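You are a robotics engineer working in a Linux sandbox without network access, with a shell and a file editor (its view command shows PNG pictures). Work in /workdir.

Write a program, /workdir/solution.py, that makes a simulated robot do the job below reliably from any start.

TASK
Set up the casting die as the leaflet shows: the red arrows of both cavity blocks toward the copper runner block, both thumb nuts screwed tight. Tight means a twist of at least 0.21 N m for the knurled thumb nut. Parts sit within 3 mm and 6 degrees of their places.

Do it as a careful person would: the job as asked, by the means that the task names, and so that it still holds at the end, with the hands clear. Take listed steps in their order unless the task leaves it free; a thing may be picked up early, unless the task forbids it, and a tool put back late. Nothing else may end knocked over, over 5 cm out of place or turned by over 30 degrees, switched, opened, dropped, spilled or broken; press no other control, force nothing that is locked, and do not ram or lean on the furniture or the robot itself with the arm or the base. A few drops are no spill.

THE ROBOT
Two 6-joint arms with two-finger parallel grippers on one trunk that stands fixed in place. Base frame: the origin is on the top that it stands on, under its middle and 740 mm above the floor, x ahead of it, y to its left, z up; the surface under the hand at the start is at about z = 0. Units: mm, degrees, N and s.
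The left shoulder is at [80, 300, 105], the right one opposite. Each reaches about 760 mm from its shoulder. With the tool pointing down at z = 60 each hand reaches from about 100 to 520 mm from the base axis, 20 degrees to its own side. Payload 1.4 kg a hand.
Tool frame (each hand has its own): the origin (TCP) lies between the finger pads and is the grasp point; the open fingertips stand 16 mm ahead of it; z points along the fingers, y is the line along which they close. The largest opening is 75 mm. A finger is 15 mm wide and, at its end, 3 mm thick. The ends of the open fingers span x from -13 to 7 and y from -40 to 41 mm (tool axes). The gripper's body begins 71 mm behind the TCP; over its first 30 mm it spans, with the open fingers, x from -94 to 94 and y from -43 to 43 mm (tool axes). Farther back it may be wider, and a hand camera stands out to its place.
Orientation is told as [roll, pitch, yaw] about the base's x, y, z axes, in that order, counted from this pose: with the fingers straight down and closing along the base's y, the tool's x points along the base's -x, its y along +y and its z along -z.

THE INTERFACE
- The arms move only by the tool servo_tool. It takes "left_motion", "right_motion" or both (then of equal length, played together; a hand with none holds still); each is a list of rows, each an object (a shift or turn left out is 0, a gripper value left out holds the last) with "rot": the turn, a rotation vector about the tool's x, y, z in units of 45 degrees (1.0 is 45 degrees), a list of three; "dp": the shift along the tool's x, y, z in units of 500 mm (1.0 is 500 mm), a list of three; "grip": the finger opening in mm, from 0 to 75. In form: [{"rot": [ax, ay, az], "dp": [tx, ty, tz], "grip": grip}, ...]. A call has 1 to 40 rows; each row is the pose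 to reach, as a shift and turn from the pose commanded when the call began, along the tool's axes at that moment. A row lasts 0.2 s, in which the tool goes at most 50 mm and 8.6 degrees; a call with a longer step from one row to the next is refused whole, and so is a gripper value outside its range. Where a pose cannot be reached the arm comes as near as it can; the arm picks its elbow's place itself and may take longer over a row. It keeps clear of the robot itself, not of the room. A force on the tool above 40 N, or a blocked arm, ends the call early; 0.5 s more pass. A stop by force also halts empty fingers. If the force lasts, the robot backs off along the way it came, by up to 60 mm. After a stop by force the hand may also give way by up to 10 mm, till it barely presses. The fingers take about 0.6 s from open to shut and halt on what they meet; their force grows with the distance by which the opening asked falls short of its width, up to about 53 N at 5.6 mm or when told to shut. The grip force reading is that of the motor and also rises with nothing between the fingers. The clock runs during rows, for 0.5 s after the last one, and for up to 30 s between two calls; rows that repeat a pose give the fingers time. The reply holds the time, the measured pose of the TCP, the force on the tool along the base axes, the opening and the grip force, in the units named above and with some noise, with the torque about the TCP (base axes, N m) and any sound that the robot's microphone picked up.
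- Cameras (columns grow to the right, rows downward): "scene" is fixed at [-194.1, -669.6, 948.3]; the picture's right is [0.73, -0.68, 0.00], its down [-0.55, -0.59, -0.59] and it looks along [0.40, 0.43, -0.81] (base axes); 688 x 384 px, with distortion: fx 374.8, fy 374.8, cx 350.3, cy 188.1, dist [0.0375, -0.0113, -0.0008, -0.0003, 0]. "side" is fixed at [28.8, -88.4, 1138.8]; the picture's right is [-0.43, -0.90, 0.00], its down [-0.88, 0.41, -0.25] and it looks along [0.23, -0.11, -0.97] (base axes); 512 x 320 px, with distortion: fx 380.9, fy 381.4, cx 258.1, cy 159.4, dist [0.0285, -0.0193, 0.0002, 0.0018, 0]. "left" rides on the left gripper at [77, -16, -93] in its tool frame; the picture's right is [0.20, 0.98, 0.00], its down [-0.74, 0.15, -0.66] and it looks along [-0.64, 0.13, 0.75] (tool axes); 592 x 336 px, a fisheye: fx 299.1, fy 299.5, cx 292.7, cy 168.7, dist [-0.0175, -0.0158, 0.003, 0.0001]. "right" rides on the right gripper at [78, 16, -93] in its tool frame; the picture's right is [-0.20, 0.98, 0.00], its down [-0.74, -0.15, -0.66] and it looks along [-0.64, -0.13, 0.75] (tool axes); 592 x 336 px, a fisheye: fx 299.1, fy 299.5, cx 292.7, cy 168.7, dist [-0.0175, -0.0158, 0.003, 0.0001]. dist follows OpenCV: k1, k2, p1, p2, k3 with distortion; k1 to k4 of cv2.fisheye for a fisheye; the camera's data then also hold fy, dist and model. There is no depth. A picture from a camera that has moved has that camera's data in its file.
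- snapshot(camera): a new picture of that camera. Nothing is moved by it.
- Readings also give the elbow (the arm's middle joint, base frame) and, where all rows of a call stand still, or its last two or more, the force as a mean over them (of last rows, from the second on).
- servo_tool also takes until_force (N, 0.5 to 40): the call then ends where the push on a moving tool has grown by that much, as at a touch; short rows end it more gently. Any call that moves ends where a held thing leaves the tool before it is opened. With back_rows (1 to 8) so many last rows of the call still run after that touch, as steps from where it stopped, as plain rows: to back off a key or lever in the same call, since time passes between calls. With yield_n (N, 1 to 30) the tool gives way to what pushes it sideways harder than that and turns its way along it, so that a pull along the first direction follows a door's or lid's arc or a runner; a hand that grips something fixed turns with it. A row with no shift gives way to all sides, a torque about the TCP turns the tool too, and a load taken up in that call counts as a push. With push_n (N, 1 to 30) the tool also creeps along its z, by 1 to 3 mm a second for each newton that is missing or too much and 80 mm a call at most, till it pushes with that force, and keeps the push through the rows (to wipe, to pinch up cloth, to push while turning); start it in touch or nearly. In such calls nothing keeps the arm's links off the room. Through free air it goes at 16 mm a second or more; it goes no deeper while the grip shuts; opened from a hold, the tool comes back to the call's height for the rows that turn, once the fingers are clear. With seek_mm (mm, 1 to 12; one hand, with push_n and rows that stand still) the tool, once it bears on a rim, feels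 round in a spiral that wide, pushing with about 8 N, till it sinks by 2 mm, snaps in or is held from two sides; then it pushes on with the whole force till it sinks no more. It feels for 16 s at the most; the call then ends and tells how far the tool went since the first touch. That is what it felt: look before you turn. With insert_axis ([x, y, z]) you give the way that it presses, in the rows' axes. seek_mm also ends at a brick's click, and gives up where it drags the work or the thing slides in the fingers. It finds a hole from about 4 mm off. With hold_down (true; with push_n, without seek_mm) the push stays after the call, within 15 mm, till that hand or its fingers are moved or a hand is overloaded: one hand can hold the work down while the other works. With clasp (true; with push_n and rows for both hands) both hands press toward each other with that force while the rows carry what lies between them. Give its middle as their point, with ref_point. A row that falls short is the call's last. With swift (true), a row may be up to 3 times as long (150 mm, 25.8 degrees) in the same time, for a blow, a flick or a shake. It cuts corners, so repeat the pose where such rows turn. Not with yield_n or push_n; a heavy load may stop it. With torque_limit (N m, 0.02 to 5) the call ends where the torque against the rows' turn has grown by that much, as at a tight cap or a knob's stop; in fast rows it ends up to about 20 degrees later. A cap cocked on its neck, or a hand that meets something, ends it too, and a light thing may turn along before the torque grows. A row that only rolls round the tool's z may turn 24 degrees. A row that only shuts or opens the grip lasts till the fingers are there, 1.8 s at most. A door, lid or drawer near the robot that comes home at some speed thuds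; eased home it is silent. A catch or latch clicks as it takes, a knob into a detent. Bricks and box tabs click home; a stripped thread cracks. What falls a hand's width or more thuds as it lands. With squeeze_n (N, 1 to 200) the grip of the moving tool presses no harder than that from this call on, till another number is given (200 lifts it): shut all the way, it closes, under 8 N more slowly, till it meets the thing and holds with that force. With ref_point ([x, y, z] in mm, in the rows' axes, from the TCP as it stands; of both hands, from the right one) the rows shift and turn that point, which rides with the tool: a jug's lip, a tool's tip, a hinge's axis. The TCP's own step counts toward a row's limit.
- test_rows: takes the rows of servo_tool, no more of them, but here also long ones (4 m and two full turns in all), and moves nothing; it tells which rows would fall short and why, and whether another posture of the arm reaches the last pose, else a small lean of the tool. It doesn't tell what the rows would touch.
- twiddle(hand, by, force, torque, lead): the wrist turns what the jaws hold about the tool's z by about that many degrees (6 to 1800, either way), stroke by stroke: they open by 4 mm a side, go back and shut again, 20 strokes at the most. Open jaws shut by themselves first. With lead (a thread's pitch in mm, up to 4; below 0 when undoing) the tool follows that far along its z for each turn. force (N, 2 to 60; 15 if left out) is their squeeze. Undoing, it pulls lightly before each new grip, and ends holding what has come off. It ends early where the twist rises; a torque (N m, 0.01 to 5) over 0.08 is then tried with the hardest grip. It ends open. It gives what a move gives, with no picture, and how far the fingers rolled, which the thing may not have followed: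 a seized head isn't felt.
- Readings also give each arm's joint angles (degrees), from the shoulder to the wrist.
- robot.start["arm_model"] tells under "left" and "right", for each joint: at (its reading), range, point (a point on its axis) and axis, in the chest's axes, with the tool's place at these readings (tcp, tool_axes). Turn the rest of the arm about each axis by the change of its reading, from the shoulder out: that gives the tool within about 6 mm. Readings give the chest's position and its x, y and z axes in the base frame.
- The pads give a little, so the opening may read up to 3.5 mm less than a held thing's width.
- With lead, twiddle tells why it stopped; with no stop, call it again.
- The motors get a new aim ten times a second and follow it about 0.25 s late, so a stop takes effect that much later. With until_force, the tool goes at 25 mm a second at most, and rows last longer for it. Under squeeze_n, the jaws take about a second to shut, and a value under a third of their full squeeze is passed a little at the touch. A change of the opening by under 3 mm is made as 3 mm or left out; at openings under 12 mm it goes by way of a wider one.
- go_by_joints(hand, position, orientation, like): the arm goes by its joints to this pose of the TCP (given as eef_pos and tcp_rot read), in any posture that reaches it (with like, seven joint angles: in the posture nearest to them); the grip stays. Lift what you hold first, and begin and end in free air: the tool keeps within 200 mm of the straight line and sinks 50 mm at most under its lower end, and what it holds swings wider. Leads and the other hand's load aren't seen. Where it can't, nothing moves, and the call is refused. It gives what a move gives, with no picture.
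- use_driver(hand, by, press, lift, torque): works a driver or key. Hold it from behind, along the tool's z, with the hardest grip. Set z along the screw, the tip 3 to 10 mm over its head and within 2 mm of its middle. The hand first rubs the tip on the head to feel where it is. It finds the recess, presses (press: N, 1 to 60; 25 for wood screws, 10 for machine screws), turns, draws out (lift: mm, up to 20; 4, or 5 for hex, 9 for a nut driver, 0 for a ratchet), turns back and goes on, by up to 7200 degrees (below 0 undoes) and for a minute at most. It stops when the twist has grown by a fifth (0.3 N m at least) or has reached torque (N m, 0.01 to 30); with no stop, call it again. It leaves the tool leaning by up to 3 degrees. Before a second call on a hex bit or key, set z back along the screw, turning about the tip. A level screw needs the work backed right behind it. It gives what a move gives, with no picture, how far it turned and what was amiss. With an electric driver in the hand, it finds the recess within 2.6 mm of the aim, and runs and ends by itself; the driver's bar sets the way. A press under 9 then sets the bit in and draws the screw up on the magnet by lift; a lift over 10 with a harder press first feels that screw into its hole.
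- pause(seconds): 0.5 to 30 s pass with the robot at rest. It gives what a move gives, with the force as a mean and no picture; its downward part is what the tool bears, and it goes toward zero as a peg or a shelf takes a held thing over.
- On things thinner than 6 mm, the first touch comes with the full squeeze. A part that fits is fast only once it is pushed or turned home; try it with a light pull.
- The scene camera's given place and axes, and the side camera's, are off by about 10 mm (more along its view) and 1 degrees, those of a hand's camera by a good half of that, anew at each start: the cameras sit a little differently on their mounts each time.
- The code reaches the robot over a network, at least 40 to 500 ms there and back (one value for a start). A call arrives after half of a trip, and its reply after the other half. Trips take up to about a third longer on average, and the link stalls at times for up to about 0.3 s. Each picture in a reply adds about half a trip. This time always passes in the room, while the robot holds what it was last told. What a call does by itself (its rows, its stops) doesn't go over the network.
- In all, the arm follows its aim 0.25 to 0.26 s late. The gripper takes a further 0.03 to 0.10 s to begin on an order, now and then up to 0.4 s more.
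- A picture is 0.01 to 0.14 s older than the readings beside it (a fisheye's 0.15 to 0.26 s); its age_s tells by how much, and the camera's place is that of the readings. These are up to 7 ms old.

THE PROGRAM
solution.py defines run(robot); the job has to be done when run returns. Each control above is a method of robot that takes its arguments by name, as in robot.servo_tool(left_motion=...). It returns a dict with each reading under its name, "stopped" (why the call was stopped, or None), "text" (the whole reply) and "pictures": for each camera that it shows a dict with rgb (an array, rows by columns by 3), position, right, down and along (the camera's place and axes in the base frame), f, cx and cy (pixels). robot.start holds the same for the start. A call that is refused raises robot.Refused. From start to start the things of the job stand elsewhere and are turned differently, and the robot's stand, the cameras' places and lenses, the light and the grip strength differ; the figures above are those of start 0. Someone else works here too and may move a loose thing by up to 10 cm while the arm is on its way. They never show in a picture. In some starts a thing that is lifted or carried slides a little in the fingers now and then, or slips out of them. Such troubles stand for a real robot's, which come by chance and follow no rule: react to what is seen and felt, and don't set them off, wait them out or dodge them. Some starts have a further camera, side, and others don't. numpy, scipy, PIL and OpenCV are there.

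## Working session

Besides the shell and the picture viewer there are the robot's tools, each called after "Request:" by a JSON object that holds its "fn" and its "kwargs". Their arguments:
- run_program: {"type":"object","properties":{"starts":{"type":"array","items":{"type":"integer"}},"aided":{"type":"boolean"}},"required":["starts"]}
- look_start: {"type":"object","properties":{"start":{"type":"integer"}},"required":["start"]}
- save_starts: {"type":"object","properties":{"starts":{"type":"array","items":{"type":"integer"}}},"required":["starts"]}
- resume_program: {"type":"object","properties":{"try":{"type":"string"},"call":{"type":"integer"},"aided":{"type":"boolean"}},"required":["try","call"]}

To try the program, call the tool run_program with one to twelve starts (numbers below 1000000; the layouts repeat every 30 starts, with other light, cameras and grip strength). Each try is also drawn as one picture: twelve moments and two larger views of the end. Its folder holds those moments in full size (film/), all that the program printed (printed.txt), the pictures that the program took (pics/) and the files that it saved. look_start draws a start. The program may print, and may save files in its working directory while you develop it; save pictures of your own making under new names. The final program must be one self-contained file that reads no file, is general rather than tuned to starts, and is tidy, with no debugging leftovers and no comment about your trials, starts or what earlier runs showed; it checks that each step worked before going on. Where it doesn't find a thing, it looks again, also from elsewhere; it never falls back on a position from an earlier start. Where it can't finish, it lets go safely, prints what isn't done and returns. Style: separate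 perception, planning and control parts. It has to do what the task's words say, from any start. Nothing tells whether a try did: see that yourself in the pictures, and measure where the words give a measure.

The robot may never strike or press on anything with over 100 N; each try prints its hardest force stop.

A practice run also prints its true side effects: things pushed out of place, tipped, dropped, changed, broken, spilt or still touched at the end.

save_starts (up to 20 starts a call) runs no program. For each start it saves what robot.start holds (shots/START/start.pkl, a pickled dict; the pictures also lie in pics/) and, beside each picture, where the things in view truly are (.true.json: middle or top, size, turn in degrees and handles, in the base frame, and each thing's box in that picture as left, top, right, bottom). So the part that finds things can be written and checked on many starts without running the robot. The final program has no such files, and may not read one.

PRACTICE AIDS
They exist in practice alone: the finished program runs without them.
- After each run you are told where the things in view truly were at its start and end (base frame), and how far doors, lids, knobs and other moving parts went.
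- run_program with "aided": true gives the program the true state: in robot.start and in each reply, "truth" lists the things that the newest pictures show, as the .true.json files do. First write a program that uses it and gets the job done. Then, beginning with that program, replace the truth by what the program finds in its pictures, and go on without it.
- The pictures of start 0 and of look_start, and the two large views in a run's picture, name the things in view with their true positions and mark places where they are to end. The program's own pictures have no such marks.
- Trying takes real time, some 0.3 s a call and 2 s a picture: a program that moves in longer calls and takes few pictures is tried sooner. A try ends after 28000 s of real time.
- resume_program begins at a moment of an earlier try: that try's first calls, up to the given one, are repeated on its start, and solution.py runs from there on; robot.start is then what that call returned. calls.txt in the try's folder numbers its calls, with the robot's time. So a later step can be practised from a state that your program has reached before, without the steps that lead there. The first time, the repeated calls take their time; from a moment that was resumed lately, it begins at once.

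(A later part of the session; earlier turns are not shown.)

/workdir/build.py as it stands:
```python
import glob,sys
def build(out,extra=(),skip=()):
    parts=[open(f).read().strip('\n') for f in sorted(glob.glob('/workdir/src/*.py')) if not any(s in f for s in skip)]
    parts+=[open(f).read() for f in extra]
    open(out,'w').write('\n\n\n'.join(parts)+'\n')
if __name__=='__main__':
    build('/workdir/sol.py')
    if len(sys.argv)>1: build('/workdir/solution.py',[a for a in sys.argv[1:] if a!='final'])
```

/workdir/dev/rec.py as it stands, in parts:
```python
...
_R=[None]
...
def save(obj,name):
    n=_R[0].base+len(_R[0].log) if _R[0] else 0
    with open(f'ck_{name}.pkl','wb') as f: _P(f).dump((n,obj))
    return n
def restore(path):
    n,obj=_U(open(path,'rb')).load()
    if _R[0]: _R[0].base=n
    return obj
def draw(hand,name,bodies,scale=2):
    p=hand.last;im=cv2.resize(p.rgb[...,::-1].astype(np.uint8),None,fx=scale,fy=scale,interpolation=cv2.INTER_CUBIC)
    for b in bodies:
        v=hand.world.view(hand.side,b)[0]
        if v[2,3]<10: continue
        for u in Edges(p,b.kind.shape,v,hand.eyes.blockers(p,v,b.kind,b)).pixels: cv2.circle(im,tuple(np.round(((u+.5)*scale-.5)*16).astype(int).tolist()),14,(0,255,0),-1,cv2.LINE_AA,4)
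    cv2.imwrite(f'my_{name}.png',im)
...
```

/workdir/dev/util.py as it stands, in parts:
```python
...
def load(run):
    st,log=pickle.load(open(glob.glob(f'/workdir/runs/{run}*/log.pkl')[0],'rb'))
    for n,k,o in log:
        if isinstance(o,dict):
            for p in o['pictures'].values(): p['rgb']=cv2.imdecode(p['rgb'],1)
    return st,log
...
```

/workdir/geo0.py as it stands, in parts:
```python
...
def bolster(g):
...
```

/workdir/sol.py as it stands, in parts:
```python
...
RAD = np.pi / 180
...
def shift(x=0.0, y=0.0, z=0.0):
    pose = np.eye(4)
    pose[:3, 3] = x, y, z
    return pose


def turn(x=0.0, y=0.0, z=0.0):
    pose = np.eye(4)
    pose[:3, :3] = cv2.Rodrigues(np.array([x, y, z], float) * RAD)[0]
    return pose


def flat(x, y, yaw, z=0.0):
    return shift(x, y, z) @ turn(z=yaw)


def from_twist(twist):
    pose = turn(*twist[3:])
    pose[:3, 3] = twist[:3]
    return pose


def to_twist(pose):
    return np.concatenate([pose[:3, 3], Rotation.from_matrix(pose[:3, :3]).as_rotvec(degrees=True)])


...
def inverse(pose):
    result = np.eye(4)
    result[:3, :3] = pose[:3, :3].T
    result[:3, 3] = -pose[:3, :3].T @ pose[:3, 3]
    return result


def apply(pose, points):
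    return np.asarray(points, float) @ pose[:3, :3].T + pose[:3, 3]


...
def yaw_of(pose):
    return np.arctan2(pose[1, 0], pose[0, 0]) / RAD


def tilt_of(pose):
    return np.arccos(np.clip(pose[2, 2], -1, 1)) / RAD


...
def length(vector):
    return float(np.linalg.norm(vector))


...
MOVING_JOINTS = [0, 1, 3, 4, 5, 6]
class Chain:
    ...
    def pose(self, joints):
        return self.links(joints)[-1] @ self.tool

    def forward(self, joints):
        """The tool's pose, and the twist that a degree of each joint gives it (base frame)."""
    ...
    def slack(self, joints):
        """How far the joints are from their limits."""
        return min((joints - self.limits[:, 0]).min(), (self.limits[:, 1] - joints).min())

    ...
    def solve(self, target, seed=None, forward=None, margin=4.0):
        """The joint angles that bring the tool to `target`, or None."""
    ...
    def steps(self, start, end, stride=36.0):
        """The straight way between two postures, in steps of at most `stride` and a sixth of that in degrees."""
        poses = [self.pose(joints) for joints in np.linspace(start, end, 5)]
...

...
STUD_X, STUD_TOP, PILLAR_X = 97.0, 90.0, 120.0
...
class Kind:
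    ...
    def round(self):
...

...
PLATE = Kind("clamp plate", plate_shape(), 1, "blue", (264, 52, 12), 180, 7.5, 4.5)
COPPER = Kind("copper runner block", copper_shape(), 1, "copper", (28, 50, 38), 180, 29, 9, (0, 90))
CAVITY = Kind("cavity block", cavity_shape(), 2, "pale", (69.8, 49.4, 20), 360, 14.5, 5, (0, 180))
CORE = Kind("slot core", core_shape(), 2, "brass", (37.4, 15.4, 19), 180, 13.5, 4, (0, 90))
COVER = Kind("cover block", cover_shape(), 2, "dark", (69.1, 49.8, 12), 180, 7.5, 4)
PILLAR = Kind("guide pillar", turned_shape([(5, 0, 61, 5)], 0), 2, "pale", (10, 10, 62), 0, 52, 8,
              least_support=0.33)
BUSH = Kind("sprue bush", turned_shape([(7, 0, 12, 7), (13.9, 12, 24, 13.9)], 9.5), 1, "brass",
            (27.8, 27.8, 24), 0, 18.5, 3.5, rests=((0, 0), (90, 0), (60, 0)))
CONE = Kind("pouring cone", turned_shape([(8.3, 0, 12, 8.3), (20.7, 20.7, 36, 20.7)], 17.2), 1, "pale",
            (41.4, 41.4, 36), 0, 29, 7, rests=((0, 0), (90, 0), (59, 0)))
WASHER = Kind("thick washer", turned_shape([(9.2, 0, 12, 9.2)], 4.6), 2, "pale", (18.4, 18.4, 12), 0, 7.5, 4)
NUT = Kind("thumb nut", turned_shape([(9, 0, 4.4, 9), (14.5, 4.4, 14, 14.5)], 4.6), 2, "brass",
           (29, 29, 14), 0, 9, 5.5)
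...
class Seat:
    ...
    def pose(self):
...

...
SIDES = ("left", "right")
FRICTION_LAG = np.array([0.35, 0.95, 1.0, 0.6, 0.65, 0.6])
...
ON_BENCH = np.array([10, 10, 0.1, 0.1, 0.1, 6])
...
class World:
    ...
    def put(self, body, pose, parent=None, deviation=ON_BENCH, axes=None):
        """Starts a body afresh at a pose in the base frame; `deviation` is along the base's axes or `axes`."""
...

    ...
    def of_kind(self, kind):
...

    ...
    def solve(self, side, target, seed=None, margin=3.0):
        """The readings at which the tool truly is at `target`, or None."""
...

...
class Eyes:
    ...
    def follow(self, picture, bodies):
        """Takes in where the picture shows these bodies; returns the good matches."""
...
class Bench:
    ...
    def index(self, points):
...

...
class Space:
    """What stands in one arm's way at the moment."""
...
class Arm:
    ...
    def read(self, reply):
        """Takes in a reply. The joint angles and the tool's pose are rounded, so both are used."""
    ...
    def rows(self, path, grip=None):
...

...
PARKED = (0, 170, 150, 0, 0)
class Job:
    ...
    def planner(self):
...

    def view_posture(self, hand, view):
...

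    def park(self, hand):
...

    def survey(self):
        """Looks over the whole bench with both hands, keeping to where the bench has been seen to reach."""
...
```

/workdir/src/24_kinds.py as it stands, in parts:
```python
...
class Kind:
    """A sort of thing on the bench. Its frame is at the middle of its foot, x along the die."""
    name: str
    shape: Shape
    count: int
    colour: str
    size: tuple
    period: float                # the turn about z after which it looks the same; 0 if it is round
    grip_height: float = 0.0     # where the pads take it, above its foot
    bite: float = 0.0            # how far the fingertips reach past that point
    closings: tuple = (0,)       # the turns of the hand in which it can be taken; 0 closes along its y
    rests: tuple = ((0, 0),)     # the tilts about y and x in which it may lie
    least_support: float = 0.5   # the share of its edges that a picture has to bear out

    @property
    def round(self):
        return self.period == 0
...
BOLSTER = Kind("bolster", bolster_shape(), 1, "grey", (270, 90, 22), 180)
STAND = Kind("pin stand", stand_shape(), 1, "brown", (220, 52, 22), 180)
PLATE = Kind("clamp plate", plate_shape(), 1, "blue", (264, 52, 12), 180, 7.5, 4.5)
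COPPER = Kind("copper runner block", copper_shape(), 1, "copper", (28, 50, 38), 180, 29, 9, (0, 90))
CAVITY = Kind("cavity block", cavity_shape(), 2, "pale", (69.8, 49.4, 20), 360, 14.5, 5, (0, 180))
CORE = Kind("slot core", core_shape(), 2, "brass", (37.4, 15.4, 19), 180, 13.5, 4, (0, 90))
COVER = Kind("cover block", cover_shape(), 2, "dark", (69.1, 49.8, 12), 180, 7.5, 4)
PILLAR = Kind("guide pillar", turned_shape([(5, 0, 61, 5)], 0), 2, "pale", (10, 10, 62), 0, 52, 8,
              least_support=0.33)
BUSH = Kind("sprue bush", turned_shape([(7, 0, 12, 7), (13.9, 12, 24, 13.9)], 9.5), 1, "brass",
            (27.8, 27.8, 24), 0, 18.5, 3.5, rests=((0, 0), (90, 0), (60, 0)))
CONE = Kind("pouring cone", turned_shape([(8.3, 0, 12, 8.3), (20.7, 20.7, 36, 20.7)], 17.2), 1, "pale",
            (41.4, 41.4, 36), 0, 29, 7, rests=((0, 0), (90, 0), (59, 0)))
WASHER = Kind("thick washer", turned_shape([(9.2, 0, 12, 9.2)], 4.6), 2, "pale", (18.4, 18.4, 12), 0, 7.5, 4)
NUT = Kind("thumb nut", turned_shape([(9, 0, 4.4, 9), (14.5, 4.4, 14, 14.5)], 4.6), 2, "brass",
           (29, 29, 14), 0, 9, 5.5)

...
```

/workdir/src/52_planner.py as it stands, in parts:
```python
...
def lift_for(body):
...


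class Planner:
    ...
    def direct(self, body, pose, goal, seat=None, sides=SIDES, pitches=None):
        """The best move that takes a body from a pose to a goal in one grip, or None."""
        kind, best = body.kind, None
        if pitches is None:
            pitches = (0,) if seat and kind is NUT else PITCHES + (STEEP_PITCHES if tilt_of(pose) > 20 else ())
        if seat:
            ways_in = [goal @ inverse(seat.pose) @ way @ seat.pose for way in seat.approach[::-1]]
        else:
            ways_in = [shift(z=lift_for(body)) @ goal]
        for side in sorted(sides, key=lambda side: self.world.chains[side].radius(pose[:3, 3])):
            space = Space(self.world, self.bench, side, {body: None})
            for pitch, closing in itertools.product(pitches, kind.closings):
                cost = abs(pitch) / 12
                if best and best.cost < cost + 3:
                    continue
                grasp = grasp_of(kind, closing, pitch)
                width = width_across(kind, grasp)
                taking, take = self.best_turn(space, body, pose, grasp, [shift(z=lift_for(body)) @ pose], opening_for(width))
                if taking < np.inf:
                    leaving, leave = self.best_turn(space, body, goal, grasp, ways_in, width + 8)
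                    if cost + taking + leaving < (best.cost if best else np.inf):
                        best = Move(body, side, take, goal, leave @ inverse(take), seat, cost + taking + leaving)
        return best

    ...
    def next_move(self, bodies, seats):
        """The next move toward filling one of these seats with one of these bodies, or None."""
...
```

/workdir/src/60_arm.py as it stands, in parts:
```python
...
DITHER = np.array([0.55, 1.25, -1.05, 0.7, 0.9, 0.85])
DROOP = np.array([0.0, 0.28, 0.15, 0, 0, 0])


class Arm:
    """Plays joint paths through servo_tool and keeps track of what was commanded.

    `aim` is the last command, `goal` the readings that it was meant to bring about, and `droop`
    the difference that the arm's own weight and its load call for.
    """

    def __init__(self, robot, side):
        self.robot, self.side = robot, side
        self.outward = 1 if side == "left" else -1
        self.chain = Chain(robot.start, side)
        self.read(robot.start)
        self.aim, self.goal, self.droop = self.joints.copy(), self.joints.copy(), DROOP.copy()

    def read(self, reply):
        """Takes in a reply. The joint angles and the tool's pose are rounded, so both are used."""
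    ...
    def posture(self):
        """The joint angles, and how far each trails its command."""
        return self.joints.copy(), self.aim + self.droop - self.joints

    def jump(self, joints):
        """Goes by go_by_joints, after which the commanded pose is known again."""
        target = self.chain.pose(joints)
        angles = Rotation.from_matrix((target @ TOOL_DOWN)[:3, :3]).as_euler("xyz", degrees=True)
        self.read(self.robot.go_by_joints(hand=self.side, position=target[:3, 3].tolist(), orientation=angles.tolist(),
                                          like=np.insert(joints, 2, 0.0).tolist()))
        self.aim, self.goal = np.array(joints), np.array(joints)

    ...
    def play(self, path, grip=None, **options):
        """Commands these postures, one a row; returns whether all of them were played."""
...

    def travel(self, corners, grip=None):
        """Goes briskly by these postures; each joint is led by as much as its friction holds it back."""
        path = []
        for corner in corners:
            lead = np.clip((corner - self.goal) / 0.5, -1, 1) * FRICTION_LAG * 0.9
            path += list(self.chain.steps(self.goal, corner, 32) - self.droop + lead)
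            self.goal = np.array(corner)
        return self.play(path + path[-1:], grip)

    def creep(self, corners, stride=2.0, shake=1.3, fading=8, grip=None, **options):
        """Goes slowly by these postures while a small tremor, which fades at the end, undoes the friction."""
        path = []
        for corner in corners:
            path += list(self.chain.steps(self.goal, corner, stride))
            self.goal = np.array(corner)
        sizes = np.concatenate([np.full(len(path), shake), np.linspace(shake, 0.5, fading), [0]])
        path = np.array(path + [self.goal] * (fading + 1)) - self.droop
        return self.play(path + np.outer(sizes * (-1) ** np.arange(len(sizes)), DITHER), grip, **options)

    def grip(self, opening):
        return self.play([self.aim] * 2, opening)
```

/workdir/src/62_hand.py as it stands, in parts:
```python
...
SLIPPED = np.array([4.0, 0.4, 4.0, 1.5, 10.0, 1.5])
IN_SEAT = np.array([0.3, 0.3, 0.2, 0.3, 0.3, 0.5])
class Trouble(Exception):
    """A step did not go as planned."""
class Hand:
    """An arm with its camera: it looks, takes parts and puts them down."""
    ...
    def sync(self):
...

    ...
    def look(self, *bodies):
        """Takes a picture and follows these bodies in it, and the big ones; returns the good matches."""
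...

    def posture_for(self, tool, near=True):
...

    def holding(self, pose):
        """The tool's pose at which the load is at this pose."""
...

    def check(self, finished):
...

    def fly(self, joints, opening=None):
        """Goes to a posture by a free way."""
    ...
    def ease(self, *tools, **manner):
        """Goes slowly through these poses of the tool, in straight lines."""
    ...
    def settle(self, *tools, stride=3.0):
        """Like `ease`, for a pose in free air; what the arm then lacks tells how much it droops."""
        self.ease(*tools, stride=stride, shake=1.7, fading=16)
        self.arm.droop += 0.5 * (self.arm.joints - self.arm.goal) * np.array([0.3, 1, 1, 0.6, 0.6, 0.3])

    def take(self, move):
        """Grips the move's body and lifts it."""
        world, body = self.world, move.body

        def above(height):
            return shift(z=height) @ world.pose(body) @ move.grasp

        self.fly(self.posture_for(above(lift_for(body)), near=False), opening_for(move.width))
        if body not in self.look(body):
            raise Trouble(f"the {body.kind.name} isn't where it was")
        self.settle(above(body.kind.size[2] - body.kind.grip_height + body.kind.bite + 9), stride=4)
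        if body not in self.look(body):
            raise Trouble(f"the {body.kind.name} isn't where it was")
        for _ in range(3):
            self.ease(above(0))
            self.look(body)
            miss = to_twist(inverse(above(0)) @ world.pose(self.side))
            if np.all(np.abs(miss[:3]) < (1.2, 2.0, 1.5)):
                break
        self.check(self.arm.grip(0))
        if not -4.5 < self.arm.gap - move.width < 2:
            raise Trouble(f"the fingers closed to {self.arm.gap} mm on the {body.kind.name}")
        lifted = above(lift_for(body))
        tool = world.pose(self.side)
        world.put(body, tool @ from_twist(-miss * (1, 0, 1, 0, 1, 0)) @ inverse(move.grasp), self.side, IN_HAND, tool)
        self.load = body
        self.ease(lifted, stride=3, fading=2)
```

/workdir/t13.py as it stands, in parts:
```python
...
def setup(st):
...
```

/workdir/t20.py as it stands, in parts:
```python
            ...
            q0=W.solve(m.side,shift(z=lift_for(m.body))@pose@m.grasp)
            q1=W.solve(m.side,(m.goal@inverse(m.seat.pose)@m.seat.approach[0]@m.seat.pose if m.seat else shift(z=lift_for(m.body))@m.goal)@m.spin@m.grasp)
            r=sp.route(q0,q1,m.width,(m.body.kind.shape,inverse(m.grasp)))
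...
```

```bash
cd /workdir && cat > t22.py <<'E'
from t13 import *
def trace(run,lo=0,hi=9999):
    st,log=load(run);arms,W=setup(st)
    for i,(n,k,o) in enumerate(log):
        if n=='snapshot': continue
        if n=='go_by_joints':
            a=arms[k['hand']];a.read(o);a.aim=np.array(k['like'])[MOVING_JOINTS];rows=[]
        elif n=='servo_tool':
            a=arms['left' if 'left_motion' in k else 'right'];rows=k[a.side+'_motion'];r=rows[-1];a.read(o)
            a.aim=a.chain.solve(a.chain.pose(a.aim)@from_twist(np.r_[np.array(r['dp'])*500,np.array(r['rot'])*45]),a.joints,margin=-9)
        extra=[l for l in o['text'].split('\n') if not l.startswith(('left_','right_','time','chest'))]
        if lo<=i<hi: print(i,a.side[0],len(rows),a.joints.round(0),a.joints-a.aim,a.force,a.gap,extra)
        if o['stopped']: a.aim=a.joints.copy()
if __name__=='__main__': trace(sys.argv[1],*map(int,sys.argv[2:]))
E
python3 t22.py 011 40
```

```text
41 r 33 [-12. -18. 115.  83.  91.  97.] [ 0.52  0.64 -0.73 -0.39  0.57 -0.83] [ 1.7 -0.8  1. ] 75.0 ["right joints allow a turn about the tool's z of: [10.0, -240.0]"]
43 r 8 [-25. -10. 109.  81.  91.  51.] [ 0.49 -0.48  0.82  0.44  0.6   1.15] [-1.7  2.7 -1.8] 75.0 ["right joints allow a turn about the tool's z of: [70.0, -180.0]"]
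45 r 10 [-35.  10.  78.  77.  90.   0.] [ 0.37 -1.05  1.33  0.22  0.32  0.96] [-3.6  4.1 -3.3] 75.0 ["right joints allow a turn about the tool's z of: [120.0, -120.0]"]
47 r 18 [ -51.    1.   99.   80.   91. -101.] [ 0.55  0.88 -0.69 -0.57  0.59  1.07] [ 3.2 -2.8  2.2] 75.0 ["right joints allow a turn about the tool's z of: [230.0, -10.0]"]
49 r 7 [ -81.    2.   98.   80.   91. -102.] [ 0.26  0.95 -0.76 -0.06  0.52 -0.16] [ 0.6 -3.1  1.2] 75.0 ["right joints allow a turn about the tool's z of: [230.0, -10.0]"]
51 r 17 [-60.  10.  77.  77.  90.  -0.] [-0.11 -0.74  0.67  0.61 -0.19 -0.88] [-3.1  3.  -3.8] 75.0 ["right joints allow a turn about the tool's z of: [120.0, -120.0]"]
53 r 16 [-85. -11. 109.  81.  90.  50.] [ 0.47  0.57 -0.74 -0.29  0.41 -0.54] [ 1.  -2.3  1.5] 75.0 ["right joints allow a turn about the tool's z of: [60.0, -190.0]"]
55 r 27 [  0. -14. 111.  82.  90.   1.] [-0.01 -0.04  0.62 -0.52 -0.3   1.14] [-0.9 -0.7 -2.1] 75.0 ["right joints allow a turn about the tool's z of: [120.0, -120.0]"]
56 l 16 [ 20.  20.  93.  64.  89. -57.] [-0.4  -0.74  0.81  0.52  0.49  0.7 ] [-4.7  2.6 -1.8] 48.1 ["left joints allow a turn about the tool's z of: [60.0, -180.0]"]
58 l 19 [ 20.  20.  95.  63.  89. -57.] [-0.01  0.25  0.2  -0.01  0.02 -0.02] [0.2 0.3 0.3] 48.1 ["left joints allow a turn about the tool's z of: [60.0, -180.0]"]
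60 l 23 [ 20.  21.  98.  57.  89. -57.] [ 0.14 -0.34 -0.03  0.    0.03  0.  ] [-1.9 -0.2 -0.8] 48.1 ["left joints allow a turn about the tool's z of: [60.0, -180.0]"]
62 l 10 [ 20.  21.  99.  57.  89. -57.] [ 0.16 -0.24 -0.13 -0.02  0.05 -0.  ] [-1.6  0.1  0.3] 48.1 ["left joints allow a turn about the tool's z of: [60.0, -180.0]"]
64 l 10 [ 20.  22.  99.  57.  89. -57.] [ 0.11 -0.03  0.06 -0.17  0.05  0.08] [ 0.6  0.5 -0.5] 48.1 ["left joints allow a turn about the tool's z of: [60.0, -180.0]"]
66 l 2 [ 20.  22.  99.  57.  89. -57.] [ 0.05 -0.02  0.06 -0.03 -0.03  0.05] [-1.  -0.4  1.2] 27.7 ["left joints allow a turn about the tool's z of: [60.0, -180.0]"]
67 l 15 [ 20.  21.  95.  62.  88. -57.] [ 0.    1.58  1.63 -1.38 -0.62  0.03] [-0.8  0.5 -6.7] 27.7 ["left joints allow a turn about the tool's z of: [60.0, -180.0]"]
69 l 22 [43. 24. 84. 71. 89. 41.] [-0.56  0.24  2.13 -0.97  1.68 -0.77] [-3.6  4.5 -6.7] 27.7 ["left joints allow a turn about the tool's z of: [170.0, -70.0]"]
71 l 25 [44. 24. 88. 66. 89. 41.] [-0.12  0.74  0.65 -1.06  1.01  0.1 ] [ 0.8 -1.1 -4.1] 27.7 ["left joints allow a turn about the tool's z of: [170.0, -70.0]"]
73 l 18 [44. 24. 88. 67. 88. 42.] [-0.13  1.09  0.79 -1.12  1.05 -0.04] [-0.7  1.  -5.5] 27.7 ["left joints allow a turn about the tool's z of: [170.0, -70.0]"]
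75 l 18 [44. 24. 88. 67. 88. 42.] [-0.05  1.42  0.81 -1.22  1.12  0.03] [-0.1  0.  -5.6] 27.7 ["left joints allow a turn about the tool's z of: [170.0, -70.0]"]
```

```bash
cd /workdir && python3 - <<'E'
def sub(f,a,b):
    s=open(f).read();assert a in s,(f,a);open(f,'w').write(s.replace(a,b))
f='src/60_arm.py'
sub(f,'''DROOP = np.array([0.0, 0.28, 0.15, 0, 0, 0])
''','''DROOP = np.array([0.0, 0.22, 0.15, 0, 0, 0])
STIFFNESS = np.array([80, 80, 80, 10, 10, 10]) * RAD    # N m a degree
DOWN = np.array([0.0, 0.0, -1.0])
''')
sub(f,'''    `aim` is the last command, `goal` the readings that it was meant to bring about, and `droop`
    the difference that the arm's own weight and its load call for.
''','''    `aim` is the last command and `goal` the readings that it was meant to bring about. They differ
    by how far the joints give way to the load's `weight`, to a `push`, and by their `droop`.
''')
sub(f,'''self.joints.copy(), DROOP.copy()
''','''self.joints.copy(), DROOP.copy()
        self.weight, self.push = 0.0, np.zeros(3)
''')
sub(f,'''        return self.joints.copy(), self.aim + self.droop - self.joints
''','''        return self.joints.copy(), self.goal - self.joints

    def give(self, joints, force):
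        """How far the joints give way to a force at the TCP."""
        pose, twists = self.chain.forward(joints)
        moments = twists[:3] / RAD + np.cross(twists[3:].T, pose[:3, 3]).T
        return force @ moments / 1000 / STIFFNESS

    def command_for(self, joints, push):
        return joints - self.droop + self.give(joints, push - self.weight * DOWN)

    def learn(self):
        """Puts what the arm lacks after coming to rest in free air down to its load and its droop."""
        lack = self.joints - self.goal
        if self.weight:
            pattern = self.give(self.joints, DOWN)
            more = (pattern / FRICTION_LAG) @ (lack / FRICTION_LAG) / (np.sum((pattern / FRICTION_LAG) ** 2) + 0.06)
            self.weight = max(self.weight + more, 0.01)
            lack = lack - more * pattern
        self.droop += lack * np.array([0.2, 0.35, 0.35, 0.3, 0.3, 0.2])
''')
s=open(f).read();a=s.index('    def travel')
s=s[:a]+'''    def travel(self, corners, grip=None):
        """Goes briskly by these postures; each joint is led by as much as its friction holds it back."""
        path, self.push = [], np.zeros(3)
        for corner in corners:
            lead = np.clip((corner - self.goal) / 0.5, -1, 1) * FRICTION_LAG * 0.9
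            path += [self.command_for(joints, self.push) + lead for joints in self.chain.steps(self.goal, corner, 30)]
            self.goal = np.array(corner)
        return self.play(path + path[-1:], grip)

    def creep(self, corners, stride=2.5, shake=1.7, fading=12, push=(0, 0, 0), stay=0, grip=None, **options):
        """Goes slowly by these postures while a small tremor, which fades at the end, undoes the friction.

        Meanwhile the push changes to `push`; then the tremor goes on for `stay` rows.
        """
        path = []
        for corner in corners:
            path += list(self.chain.steps(self.goal, corner, stride))
            self.goal = np.array(corner)
        path += [self.goal] * max(int(length(self.push - push) / 1.5) + 1 - len(path), 0)
        path = [self.command_for(*row) for row in zip(path, np.linspace(self.push, push, len(path) + 1)[1:])]
        sizes = np.concatenate([np.full(len(path) + stay, shake), np.linspace(shake, 0.6, fading), [0]])
        path += path[-1:] * (len(sizes) - len(path))
        self.push = np.array(push, float)
        return self.play(path + np.outer(sizes * (-1) ** np.arange(len(sizes)), DITHER), grip, **options)

    def grip(self, opening):
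        return self.play([self.aim] * 2, opening)
'''
open(f,'w').write(s)
f='src/62_hand.py'
sub(f,'''        self.ease(*tools, stride=stride, shake=1.7, fading=16)
        self.arm.droop += 0.5 * (self.arm.joints - self.arm.goal) * np.array([0.3, 1, 1, 0.6, 0.6, 0.3])
''','''        self.ease(*tools, stride=stride, shake=1.9, fading=18)
        self.arm.learn()
''')
sub(f,'self.ease(above(0))','self.settle(above(0))')
sub(f,'''        self.load = body
''','''        self.load, self.arm.weight = body, body.kind.weight
''')
f='src/24_kinds.py'
sub(f,'''    grip_height: float = 0.0 ''','''    weight: float = 0.0
    grip_height: float = 0.0 ''')
for a,b in [('(264, 52, 12), 180,',5),('(28, 50, 38), 180,',4.6),('(69.8, 49.4, 20), 360,',4.5),('(37.4, 15.4, 19), 180,',.9),('(69.1, 49.8, 12), 180,',2.6),('(10, 10, 62), 0,',.4),('(27.8, 27.8, 24), 0,',.5),('(41.4, 41.4, 36), 0,',.5),('(18.4, 18.4, 12), 0,',.2),('(29, 29, 14), 0,',.5)]: sub(f,a,f'{a} {float(b)},')
E
cat > dev/x3.py <<'E'
def run(robot):
    job,m=restore('/workdir/runs/011_start11/ck_hover.pkl');W=job.world;h=job.hands[m.side];a=h.arm;seat=m.seat;die=W.of_kind(BOLSTER)[0]
    a.weight=4.6;a.push=np.zeros(3);a.droop=DROOP.copy()
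    goal=lambda up:W.pose(die)@up@seat.pose@m.spin
    def err(): return to_twist(inverse(W.pose(die))@W.pose(m.body)@inverse(m.spin)@inverse(shift(z=seat.z))@shift(z=0)@np.eye(4)) if 0 else to_twist(inverse(W.pose(die)@seat.pose)@W.pose(m.body)@inverse(m.spin))
    for i in range(4):
        h.settle(h.holding(goal(shift(z=20))));h.look(m.body,die);print('hover',err(),a.joints-a.goal,round(a.weight,2))
    for d in [(0,0),(1,1),(-1.5,1),(1.5,-1.5)]:
        h.settle(h.holding(goal(shift(*d,16))));h.look(m.body,die);print('over',d,err())
        r=robot.servo_tool(**{a.side+'_motion':[{}]*5},push_n=8,seek_mm=4);a.read(r);h.sync()
        print([l for l in r['text'].split('\n') if not l.startswith(('left','right','chest'))],r['stopped'])
        a.goal=a.joints.copy();f=h.look(m.body,die);print('  then',err(),a.force,len(f))
        r=robot.servo_tool(**{a.side+'_motion':[{'dp':[0,0,-k*.01]} for k in range(1,12)]});a.read(r)
        a.jump(h.posture_for(h.holding(goal(shift(z=45)))));h.sync();h.settle(h.holding(goal(shift(z=22))));h.look(m.body,die)
E
python3 build.py dev/x3.py dev/rec.py
```

```text
(no output)
```

Request:
{"fn": "resume_program", "kwargs": {"try": "011_start11", "call": 77}}

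```text
start 11: the program ran to its end; ended at 307 s after 40 calls; force stops 0; side effects: sd runner is still touched; picture: runs/012_start11/film.png
truly, at the start (base frame, mm): copper runner block middle [394.0, 216.0, 19.0], turned -165.0 degrees; cavity block middle [513.0, 321.0, 10.0], turned 63.0 degrees; slot core middle [213.0, 81.0, 10.0], turned 76.0 degrees; cover block middle [298.0, 317.0, 6.0], turned -167.0 degrees; thick washer middle [199.0, 268.0, 6.0], turned -87.0 degrees; cavity block middle [142.0, -114.0, 10.0], turned 67.0 degrees; slot core middle [410.0, -153.0, 10.0], turned 27.0 degrees; cover block middle [134.0, 30.0, 6.0], turned -8.0 degrees; thick washer middle [467.0, -192.0, 6.0], turned 60.0 degrees; guide pillar middle [257.0, -279.0, 35.0], turned -104.0 degrees; guide pillar middle [306.0, -291.0, 35.0], turned -104.0 degrees; clamp plate middle [415.0, 38.0, 6.0], turned -79.0 degrees; sprue bush middle [444.0, -438.0, 12.0], turned -47.0 degrees; pouring cone middle [176.0, -270.0, 18.0], turned 146.0 degrees; knurled thumb nut middle [386.0, 336.0, 7.0], turned 93.0 degrees; knurled thumb nut middle [295.0, -451.0, 7.0], turned -10.0 degrees
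truly, at the end (base frame, mm): copper runner block middle [287.0, 39.0, 49.0], turned -90.0 degrees; cavity block middle [513.0, 321.0, 10.0], turned 63.0 degrees; slot core middle [213.0, 81.0, 10.0], turned 76.0 degrees; cover block middle [298.0, 317.0, 6.0], turned -167.0 degrees; thick washer middle [199.0, 268.0, 6.0], turned -87.0 degrees; cavity block middle [142.0, -114.0, 10.0], turned 67.0 degrees; slot core middle [410.0, -153.0, 10.0], turned 27.0 degrees; cover block middle [134.0, 30.0, 6.0], turned -8.0 degrees; thick washer middle [467.0, -192.0, 6.0], turned 60.0 degrees; guide pillar middle [257.0, -279.0, 35.0], turned -104.0 degrees; guide pillar middle [306.0, -291.0, 35.0], turned -104.0 degrees; clamp plate middle [415.0, 38.0, 6.0], turned -79.0 degrees; sprue bush middle [444.0, -438.0, 12.0], turned -47.0 degrees; pouring cone middle [176.0, -270.0, 18.0], turned 146.0 degrees; knurled thumb nut middle [386.0, 336.0, 7.0], turned 93.0 degrees; knurled thumb nut middle [295.0, -451.0, 7.0], turned -10.0 degrees
hover [-1.07 -2.69 17.58 -0.31 -0.1   0.05] [ 0.    0.43 -0.19 -0.28  0.19  0.03] 5.54
hover [-1.19 -0.89 18.82 -0.11  0.01 -0.07] [ 0.05  0.24 -0.15 -0.23  0.06  0.  ] 6.06
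hover [-1.16 -0.04 20.27 -0.09  0.16  0.05] [ 0.06 -0.05 -0.04 -0.07 -0.07  0.11] 5.97
hover [-1.29 -0.02 21.09 -0.1   0.21 -0.01] [ 0.06 -0.07 -0.15  0.06 -0.09  0.04] 5.61
over (0, 0) [-0.25 -1.56 17.59 -0.3   0.3   0.27]
['time_s: 198.4', 'the left tool went since the first touch: [-0.8, -0.3, 0.1]'] None
  then [-2.42 -0.94  4.69 -1.28  1.64 -0.02] [-1.3  1.1  3.5] 2
over (1, 1) [ 1.28  0.74 16.18 -0.08 -0.    0.15]
['time_s: 232.2', 'the left tool went since the first touch: [-0.5, 0.2, 0.2]'] None
  then [-0.72 -0.53 -0.21 -2.55  0.96  0.11] [3.8 0.6 3.6] 3
over (-1.5, 1) [-1.75  2.02 16.84 -0.1   0.16 -0.06]
['time_s: 265.1', 'the left tool went since the first touch: [-0.7, -0.2, -0.2]'] None
  then [-4.14  0.7   8.55 -1.45  1.74  0.08] [0.2 0.8 3. ] 2
over (1.5, -1.5) [ 0.83 -1.31 14.78  0.02 -0.01  0.01]
['time_s: 297.7', 'the left tool went since the first touch: [-0.6, -0.3, -0.1]'] None
  then [-1.24 -2.55 12.72 -0.69  0.29  0.34] [ 2.1 -2.2  6.1] 2
cpu 1 calls 117
```

```bash
cd /workdir && cat > dev/x3.py <<'E'
def run(robot):
    job,m=restore('/workdir/runs/011_start11/ck_hover.pkl');W=job.world;h=job.hands[m.side];a=h.arm;seat=m.seat;die=W.of_kind(BOLSTER)[0]
    a.weight=5.6;a.push=np.zeros(3);a.droop=DROOP.copy()
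    D=lambda: W.pose(die)@seat.pose
    tool=lambda P:h.holding(D()@P@m.spin)
    def err(): return to_twist(inverse(D())@W.pose(m.body)@inverse(m.spin))
    F=lambda x,y,z:D()[:3,:3]@np.array([x,y,z],float)
    for e,(sx,sy) in [((0,0),(1,1)),((1,1),(1,1)),((-1,-1),(1,1)),((1,-1),(-1,1)),((-1,1),(1,-1)),((0,0),(-1,-1))]:
        tilt=turn(-5*sy,8*sx,0);at=lambda i,z,t=tilt:shift(e[0]-i*sx,e[1]-i*sy,z)@t
        h.settle(tool(at(2,21)));h.look(m.body,die);print('over',e,sx,sy,err())
        h.ease(tool(at(2,11)),push=F(0,0,-1.5),fading=0,stride=1.5);print('  touch',err())
        h.ease(tool(at(0,10)),push=F(.5*sx,2*sy,-2.5),fading=0,stay=6);print('  slide',err())
        h.ease(tool(at(1,5,turn(-1*sy,8*sx))),push=F(0,1*sy,-2.5),fading=0,stay=2);print('  down',err())
        h.ease(tool(at(0,4,turn(-1*sy,8*sx))),push=F(2*sx,.5*sy,-2.5),fading=0,stay=6);print('  slide',err())
        h.ease(tool(at(0,0,np.eye(4))),push=F(.5*sx,0,-5),fading=4,stay=4);h.look(m.body,die);print('  in',err(),a.force,to_twist(inverse(W.pose(m.body))@W.pose(h.side)@inverse(m.grasp)))
        h.ease(tool(shift(z=24)),fading=2)
E
python3 build.py dev/x3.py dev/rec.py
```

```text
(no output)
```

Request:
{"fn": "resume_program", "kwargs": {"try": "011_start11", "call": 77}}

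```text
start 11: the program ran to its end; ended at 326 s after 54 calls; force stops 0; side effects: sd runner is still touched; picture: runs/013_start11/film.png
truly, at the start (base frame, mm): copper runner block middle [394.0, 216.0, 19.0], turned -165.0 degrees; cavity block middle [513.0, 321.0, 10.0], turned 63.0 degrees; slot core middle [213.0, 81.0, 10.0], turned 76.0 degrees; cover block middle [298.0, 317.0, 6.0], turned -167.0 degrees; thick washer middle [199.0, 268.0, 6.0], turned -87.0 degrees; cavity block middle [142.0, -114.0, 10.0], turned 67.0 degrees; slot core middle [410.0, -153.0, 10.0], turned 27.0 degrees; cover block middle [134.0, 30.0, 6.0], turned -8.0 degrees; thick washer middle [467.0, -192.0, 6.0], turned 60.0 degrees; guide pillar middle [257.0, -279.0, 35.0], turned -104.0 degrees; guide pillar middle [306.0, -291.0, 35.0], turned -104.0 degrees; clamp plate middle [415.0, 38.0, 6.0], turned -79.0 degrees; sprue bush middle [444.0, -438.0, 12.0], turned -47.0 degrees; pouring cone middle [176.0, -270.0, 18.0], turned 146.0 degrees; knurled thumb nut middle [386.0, 336.0, 7.0], turned 93.0 degrees; knurled thumb nut middle [295.0, -451.0, 7.0], turned -10.0 degrees
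truly, at the end (base frame, mm): copper runner block middle [285.0, 40.0, 48.0], turned -90.0 degrees; cavity block middle [513.0, 321.0, 10.0], turned 63.0 degrees; slot core middle [213.0, 81.0, 10.0], turned 76.0 degrees; cover block middle [298.0, 317.0, 6.0], turned -167.0 degrees; thick washer middle [199.0, 268.0, 6.0], turned -87.0 degrees; cavity block middle [142.0, -114.0, 10.0], turned 67.0 degrees; slot core middle [410.0, -153.0, 10.0], turned 27.0 degrees; cover block middle [134.0, 30.0, 6.0], turned -8.0 degrees; thick washer middle [467.0, -192.0, 6.0], turned 60.0 degrees; guide pillar middle [257.0, -279.0, 35.0], turned -104.0 degrees; guide pillar middle [306.0, -291.0, 35.0], turned -104.0 degrees; clamp plate middle [415.0, 38.0, 6.0], turned -79.0 degrees; sprue bush middle [444.0, -438.0, 12.0], turned -47.0 degrees; pouring cone middle [176.0, -270.0, 18.0], turned 146.0 degrees; knurled thumb nut middle [386.0, 336.0, 7.0], turned 93.0 degrees; knurled thumb nut middle [295.0, -451.0, 7.0], turned -10.0 degrees
over (0, 0) 1 1 [-4.76 -2.46 21.01 -5.23  8.21 -0.17]
  touch [-2.44 -2.34 13.19 -5.16  7.85 -0.13]
  slide [ 0.28  3.2   7.48 -4.62  7.77 -0.56]
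  down [-0.11  2.25  5.77 -1.02  7.97 -0.47]
  slide [ 2.08  1.36  2.44 -0.76  7.83 -0.3 ]
  in [ 0.31 -0.02 -0.39  0.08  0.37 -0.13] [-1.   1.5 -1.8] [ 0.08 -1.14  3.62  1.53 -0.31 -0.  ]
over (1, 1) 1 1 [-2.47 -2.03 20.62 -5.33  7.94 -0.25]
  touch [-1.46 -0.97 13.85 -5.24  7.9  -0.13]
  slide [ 0.19  2.97  8.83 -4.9   8.03 -0.37]
  down [ 0.62  1.77  7.55 -1.46  8.19 -0.46]
  slide [ 2.59  1.72  7.5  -1.18  8.24  0.01]
  in [ 0.16  0.11 -0.38 -0.21  0.58  0.03] [-1.4  1.7 -2.3] [ 0.09 -1.16  3.75  1.53 -0.3   0.01]
over (-1, -1) 1 1 [-4.28 -2.98 20.71 -5.22  8.05 -0.16]
  touch [-3.34 -1.7  13.73 -4.97  7.87 -0.29]
  slide [-0.11  3.    7.04 -4.54  7.75 -0.6 ]
  down [-0.39  2.03  6.03 -0.94  7.89 -0.59]
  slide [ 2.3   1.68  4.   -0.63  7.52 -0.53]
  in [ 0.44 -0.11 -0.39  0.18  0.13 -0.25] [-1.2  1.  -3. ] [ 0.1  -1.24  3.81  1.52 -0.3   0.05]
over (1, -1) -1 1 [ 2.58 -4.84 25.85 -5.45 -7.16  0.17]
  touch [ 3.59 -2.85 11.31 -4.99 -8.28  0.33]
  slide [-0.55  2.43  7.97 -4.19 -7.58 -0.02]
  down [ 0.82  1.26  2.17 -0.63 -7.79 -0.01]
  slide [-1.64  1.77  1.44 -0.66 -7.65 -0.53]
  in [ 0.3   0.24 -0.58  0.05 -0.18 -0.37] [ 0.6 -0.2  1.1] [ 0.12 -1.22  3.9   1.52 -0.3   0.1 ]
over (-1, 1) 1 -1 [-2.96  2.38 17.07  4.89  7.39 -0.03]
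  touch [-1.98  2.87 11.27  4.9   7.64 -0.03]
  slide [ 0.72 -2.26  8.3   4.37  7.96 -0.1 ]
  down [-0.89 -0.84  1.7   1.06  8.26  0.  ]
  slide [ 1.99 -0.29  1.67  0.95  7.78 -0.46]
  in [ 0.3  -0.23 -0.52 -0.14  0.33 -0.15] [-0.5 -0.3 -1.3] [ 0.13 -1.23  3.93  1.53 -0.3   0.12]
over (0, 0) -1 -1 [ 2.74  0.52 25.02  4.69 -7.42  0.09]
  touch [ 2.95  1.49 10.1   4.87 -8.34  0.25]
  slide [ 1.6  -1.32  8.03  4.88 -8.03  0.04]
  down [ 1.5  -0.09  1.83  1.75 -7.7  -0.1 ]
  slide [-1.29  0.55  1.23  1.23 -7.75 -0.28]
  in [ 0.09  0.02 -0.59  0.1  -0.2  -0.13] [ 1.3 -0.6  0.7] [ 0.14 -1.19  3.73  1.53 -0.29  0.14]
cpu 1 calls 131
```

```bash
cd /workdir && cat > src/26_die.py <<'E'
# ======================================================================================
# Models: the die
# ======================================================================================


@dataclass
class Stage:
    """A moment of fitting a part, told in the frame of its seat."""
    place: tuple
    lean: tuple = (0, 0)         # how far its sides toward x and y are lowered, in degrees
    push: tuple = (0, 0, 0)
    stay: int = 0

    @property
    def pose(self):
        return shift(*self.place) @ turn(-self.lean[1], self.lean[0])

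    def mapped(self, matrix):
        return Stage((*matrix @ self.place[:2], self.place[2]), matrix @ self.lean,
                     (*matrix @ self.push[:2], self.push[2]), self.stay)


def entry(height, lean, slide, back=2.0):
    """The fits are close and have no lead-in. So the part comes down leaning and a little short of its
    place, its low edge dips in, and it is slid on till the walls have lined it up."""
    return [Stage((*-back * np.sign(slide), height - 1), lean, (0, 0, -1.5)),
            Stage((0, 0, height - 2), lean, (*slide, -2.5), 6)]


def upright(height, slide=(0, 0)):
    return [Stage((0, 0, height), (0, 0), (*slide, -2.5), 2)]


HOME = [Stage((0, 0, 0), (0, 0), (0, 0, -5), 4)]
EITHER_SIDE = [np.diag([1, y]) for y in (1, -1)]
ANY_CORNER = [np.diag([x, y]) for x in (1, -1) for y in (1, -1)]
ANY_WAY = [turn(z=angle)[:2, :2] for angle in range(0, 360, 45)]


@dataclass(eq=False)
class Seat:
    """A part's place on the bolster. Its x points toward the middle of the die."""
    kind: Kind
    x: float
    z: float
    lane: list                   # points that lead down to just over the die
    stages: list
    variants: list               # the mirrorings and turns in which the stages can be played
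    body: object = None

    @property
    def pose(self):
        return flat(self.x, 0, 180 if self.x > 0 else 0, self.z)


def leaflet():
    """The steps of the leaflet after the bolster, each with the seats that it fills."""
    def pair(kind, x, *more):
        return [Seat(kind, x, *more), Seat(kind, -x, *more)]

    against_copper = [Stage((0, -2, 11), (0, 5), (1, 0, 0), 2), Stage((0, -2, 5), (0, 5), (1, 0, -1.5)),
                      Stage((0, 0, 4), (0, 5), (0.7, 2, -2.5), 6)]
    onto_stud = entry(30, (-12, 0), (1.2, 0), 1.3) + upright(24, (0.5, 0))
    return [
        [Seat(COPPER, 0, 10, [(0, 0, 40), (0, 0, 22)],
              entry(12, (8, 5), (0.5, 2)) + entry(6, (8, 1), (2, 0.5), 1.0) + upright(1, (1, 0)) + HOME, ANY_CORNER)],
        pair(CAVITY, 49.5, 16, [(14, 0, 56), (-4, 0, 44), (-4, 0, 17)], against_copper + upright(1) + HOME, EITHER_SIDE),
        pair(CORE, 49.5, 28, [(0, 0, 38), (0, 0, 18)],
             entry(5.8, (4, 10), (1.3, 1.3), 1.5) + upright(1, (0.5, 0.5)) + HOME, ANY_CORNER),
        pair(COVER, 49.5, 36, [(9, 0, 34), (0, 0, 22)], [Stage((-0.5, 0, 9), (-3.5, 0), (0, 0, -2), 4)] + HOME, EITHER_SIDE[:1]),
        pair(PILLAR, PILLAR_X, 4, [(-10, 0, 42), (0, 0, 27)],
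             entry(18, (12, 0), (1.2, 0), 1.5) + upright(13, (0.5, 0)) + HOME, ANY_WAY),
        [Seat(PLATE, 0, 48, [(0, 0, 62), (0, 0, 52)],
              entry(42, (0, -9), (0, 2), 1.5) + upright(34, (0, 0.7)) + upright(15) + HOME, EITHER_SIDE)],
        [Seat(BUSH, 0, 48, [(0, 0, 45), (0, 0, 21)], entry(12, (8, 0), (1, 0), 1.0) + upright(6) + HOME, ANY_WAY)],
        [Seat(CONE, 0, 60, [(0, 0, 42), (0, 0, 21)], entry(12, (8, 0), (1, 0), 1.0) + upright(6) + HOME, ANY_WAY)],
        pair(WASHER, STUD_X, 60, [(0, 0, 50), (0, 0, 39)], onto_stud + HOME, ANY_WAY),
        pair(NUT, STUD_X, 72, [(0, 0, 38), (0, 0, 27)], upright(16), ANY_WAY[:1]),
    ]
E
python3 - <<'E'
def sub(f,a,b):
    s=open(f).read();assert a in s,(f,a);open(f,'w').write(s.replace(a,b))
f='src/52_planner.py'
sub(f,"[goal @ inverse(seat.pose) @ way @ seat.pose for way in seat.approach[::-1]]","[goal @ shift(*point) for point in seat.lane[::-1]]")
sub('t20.py',"m.goal@inverse(m.seat.pose)@m.seat.approach[0]@m.seat.pose","m.goal@shift(*m.seat.lane[0])")
f='src/60_arm.py'
sub(f,'''        self.weight, self.push = 0.0, np.zeros(3)
''','''        self.push = np.zeros(3)
        self.bear(0.0)
''')
s=open(f).read();a=s.index('    def give');b=s.index('    def jump')
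s=s[:a]+'''    def bear(self, weight, point=(0, 0, 0)):
        """Tells about what the load weighs, and where its foot is in the tool's frame."""
        self.weight, self.weight_doubt, self.point = weight, (0.3 * weight) ** 2, point

    def give(self, joints, force):
        """How far the joints give way to a force on the load."""
        pose, twists = self.chain.forward(joints)
        moments = twists[:3] / RAD + np.cross(twists[3:].T, apply(pose, self.point)).T
        return force @ moments / 1000 / STIFFNESS

    def command_for(self, joints, push):
        return joints - self.droop + self.give(joints, push - self.weight * DOWN)

    def learn(self):
        """Puts what the arm lacks after coming to rest in free air down to its load and its droop."""
        lack, pattern = self.joints - self.goal, self.give(self.joints, DOWN)
        gain = pattern / (0.25 * FRICTION_LAG) ** 2
        self.weight_doubt /= 1 + self.weight_doubt * gain @ pattern
        more = self.weight_doubt * gain @ lack
        self.weight += more
        self.droop += 0.2 * (lack - more * pattern)

'''+s[b:]
open(f,'w').write(s)
f='src/62_hand.py'
sub(f,'''        self.load, self.arm.weight = body, body.kind.weight
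        self.ease(lifted, stride=3, fading=2)
''','''        self.load = body
        self.arm.bear(body.kind.weight, inverse(move.grasp)[:3, 3])
        self.ease(lifted, stride=3, fading=2)

    def see_load(self, *others):
        """Looks where the load is in the hand; it may have slid."""
        if self.load not in self.look(self.load, *others):
            self.world.put(self.load, self.world.pose(self.load), self.side, SLIPPED, self.world.pose(self.side))
            if not self.eyes.follow(self.last, [self.load]):
                raise Trouble(f"the {self.load.kind.name} isn't seen in the hand")

    def release(self, parent, pose, deviation):
        """Takes all strain off the load, lets go of it where it stands and draws back."""
        body, self.load = self.load, None
        self.arm.bear(0.0)
        self.arm.goal = self.arm.joints.copy()
        self.check(self.arm.creep([], shake=1.4, fading=5))
        self.check(self.arm.grip(self.arm.gap + 10))
        self.world.put(body, pose, parent, deviation)

    def put_down(self, move):
        """Sets the load on the bench."""
        body, goal = self.load, move.goal @ move.spin
        self.fly(self.posture_for(self.holding(shift(z=lift_for(body)) @ goal), near=False))
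        self.see_load()
        self.ease(self.holding(goal), push=2 * DOWN, fading=0, stay=2)
        x, y, _ = self.world.pose(body)[:3, 3]
        self.release(None, flat(x, y, yaw_of(self.world.pose(body))), ON_BENCH * (0.3, 0.3, 1, 1, 1, 0.5))
        self.ease(shift(z=lift_for(body)) @ self.world.pose(self.side), stride=4, fading=0)
        self.look(body)
''')
E
cat > src/64_fitting.py <<'E'
# ======================================================================================
# Control: fitting a part into the die
# ======================================================================================


class Fitting:
    """Brings the part that a hand holds into its seat."""

    def __init__(self, hand, move):
        self.hand, self.world, self.body, self.seat, self.spin = hand, hand.world, move.body, move.seat, move.spin
        self.die = self.world.of_kind(BOLSTER)[0]

    @property
    def frame(self):
        return self.world.pose(self.die) @ self.seat.pose

    def tool_for(self, pose):
        return self.hand.holding(self.frame @ pose @ self.spin)

    def offset(self):
        """The twist by which the part is off its seat."""
        return to_twist(inverse(self.frame) @ self.world.pose(self.body) @ inverse(self.spin))

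    def hover_for(self, stages):
        first = stages[0]
        x = self.seat.lane[-1][0] or first.place[0]
        return Stage((x, first.place[1], self.seat.lane[-1][2]), first.lean).pose

    def ways(self):
        """The variants of the seat's stages that the arm can play, the roomiest first."""
        hand, rated = self.hand, []
        space = Space(self.world, hand.bench, hand.side)
        for variant in self.seat.variants:
            for share in (1.0, 0.6, 0.0):
                stages = [replace(stage, lean=share * np.array(stage.lean)).mapped(variant) for stage in self.seat.stages]
                postures = [self.world.solve(hand.side, self.tool_for(pose), hand.arm.goal, margin=3.5)
                            for pose in (self.hover_for(stages), stages[0].pose)]
                if all(joints is not None for joints in postures):
                    room = min(*space.room(postures[1], hand.arm.gap), 8)
                    if room > 1 or not share:
                        rated.append((30 * share + room + min(hand.arm.chain.slack(postures[0]), 15) / 3, stages))
                        break
        return [stages for _, stages in sorted(rated, key=lambda pair: -pair[0])[:4]]

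    def approach(self):
        hand = self.hand
        hand.fly(hand.posture_for(self.tool_for(shift(*self.seat.lane[0])), near=False))
        hand.see_load(self.die)
        hand.settle(*(self.tool_for(shift(*point)) for point in self.seat.lane[:-1]), stride=4)

    def attempt(self, stages):
        """One try at the fit; returns whether the part went in."""
        hand, hover = self.hand, self.hover_for(stages)
        hand.ease(self.tool_for(shift(*self.seat.lane[-1])), stride=3, fading=0)
        for _ in range(3):
            hand.settle(self.tool_for(hover))
            hand.see_load(self.die)
            if length((self.offset() - to_twist(hover))[:2]) < 1.3:
                break
        for stage in stages:
            hand.ease(self.tool_for(stage.pose), push=self.frame[:3, :3] @ stage.push, stay=stage.stay, stride=2, fading=0)
            if self.offset()[2] > stage.place[2] + 9:
                return False
        hand.see_load(self.die)
        return self.offset()[2] < stages[-1].place[2] + 1.8 + (self.seat.kind is NUT) * 2 and length(self.offset()[:2]) < 2.5

    def insert(self):
        self.approach()
        for stages in itertools.islice(itertools.cycle(self.ways()), 6):
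            if self.attempt(stages):
                return
        raise Trouble(f"the {self.body.kind.name} doesn't go in")

    def leave(self):
        """Lets go, draws back and looks whether the part sits in its place."""
        hand, out = self.hand, self.tool_for(shift(z=self.seat.lane[0][2]))
        hand.release(self.die, self.frame @ self.spin, IN_SEAT)
        hand.ease(out, stride=4, fading=0)
        return self.body in hand.look(self.body)
E
cat > dev/dbg.py <<'E'
def _wrap(cls,name,after):
    f=getattr(cls,name)
    def g(s,*a,**k):
        r=f(s,*a,**k);after(s,r,*a,**k);return r
    setattr(cls,name,g)
def _n(): return _R[0].base+len(_R[0].log)
def _fl(x): return '['+' '.join(f'{v:.1f}' for v in x)+']'
_cur=[None]
def _look(s,r,*b):
    if b: draw(s,str(_n()),b)
    L(' ',_n(),'look',' '.join(f'{k.kind.name.split()[-1][:4]}:{v.support:.2f}/{v.seen:.2f}' for k,v in r.items()),'MISS' if b and b[0] not in r else '',_fl(_cur[0].offset()) if _cur[0] else '',f'gap {s.arm.gap} w {s.arm.weight:.1f}')
_wrap(Hand,'look',_look)
def _ease(s,r,*a,**k):
    if _cur[0] and 'push' in k: L('   ',_n(),'stage',_fl(_cur[0].offset()),_fl(s.arm.force))
_wrap(Hand,'ease',_ease)
def _init(s,r,*a): _cur[0]=s
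_wrap(Fitting,'__init__',_init)
_take=Hand.take
def _t(s,m):
    _cur[0]=None;L(_n(),'TAKE',m.body.kind.name,m.side,'pitch',round(180-tilt_of(m.grasp)),'cost',round(m.cost,1),'seat' if m.seat else 'relay',_fl(s.world.pose(m.body)[:3,3]));_take(s,m)
Hand.take=_t
_wrap(Fitting,'attempt',lambda s,r,st:L('  attempt',r,_fl(st[0].lean)))
def L(*a):
    with open('trace.txt','a') as f: print(*a,file=f)
E
cat > dev/x4.py <<'E'
def flow(job):
    W=job.world
    for seats in job.steps:
        while any(not s.body for s in seats):
            save(job,str(_n()))
            m=job.planner.next_move([b for b in W.of_kind(seats[0].kind) if not b.fitted],[s for s in seats if not s.body])
            h=job.hands[m.side];o=job.hands[SIDES[m.side=='left']]
            if np.abs(o.arm.goal-job.view_posture(o,PARKED)).max()>1: job.park(o)
            h.take(m)
            if not m.seat: h.put_down(m);continue
            f=Fitting(h,m);f.insert()
            if m.body.kind is NUT: print('nut',save((job,m),'nut'));return
            ok=f.leave();print(m.body.kind.name,ok,end='; ');m.seat.body=m.body;m.body.fitted=True
def run(robot):
    job=Job(robot);job.survey();flow(job)
E
python3 build.py dev/x4.py dev/rec.py dev/dbg.py
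```

```text
(no output)
```

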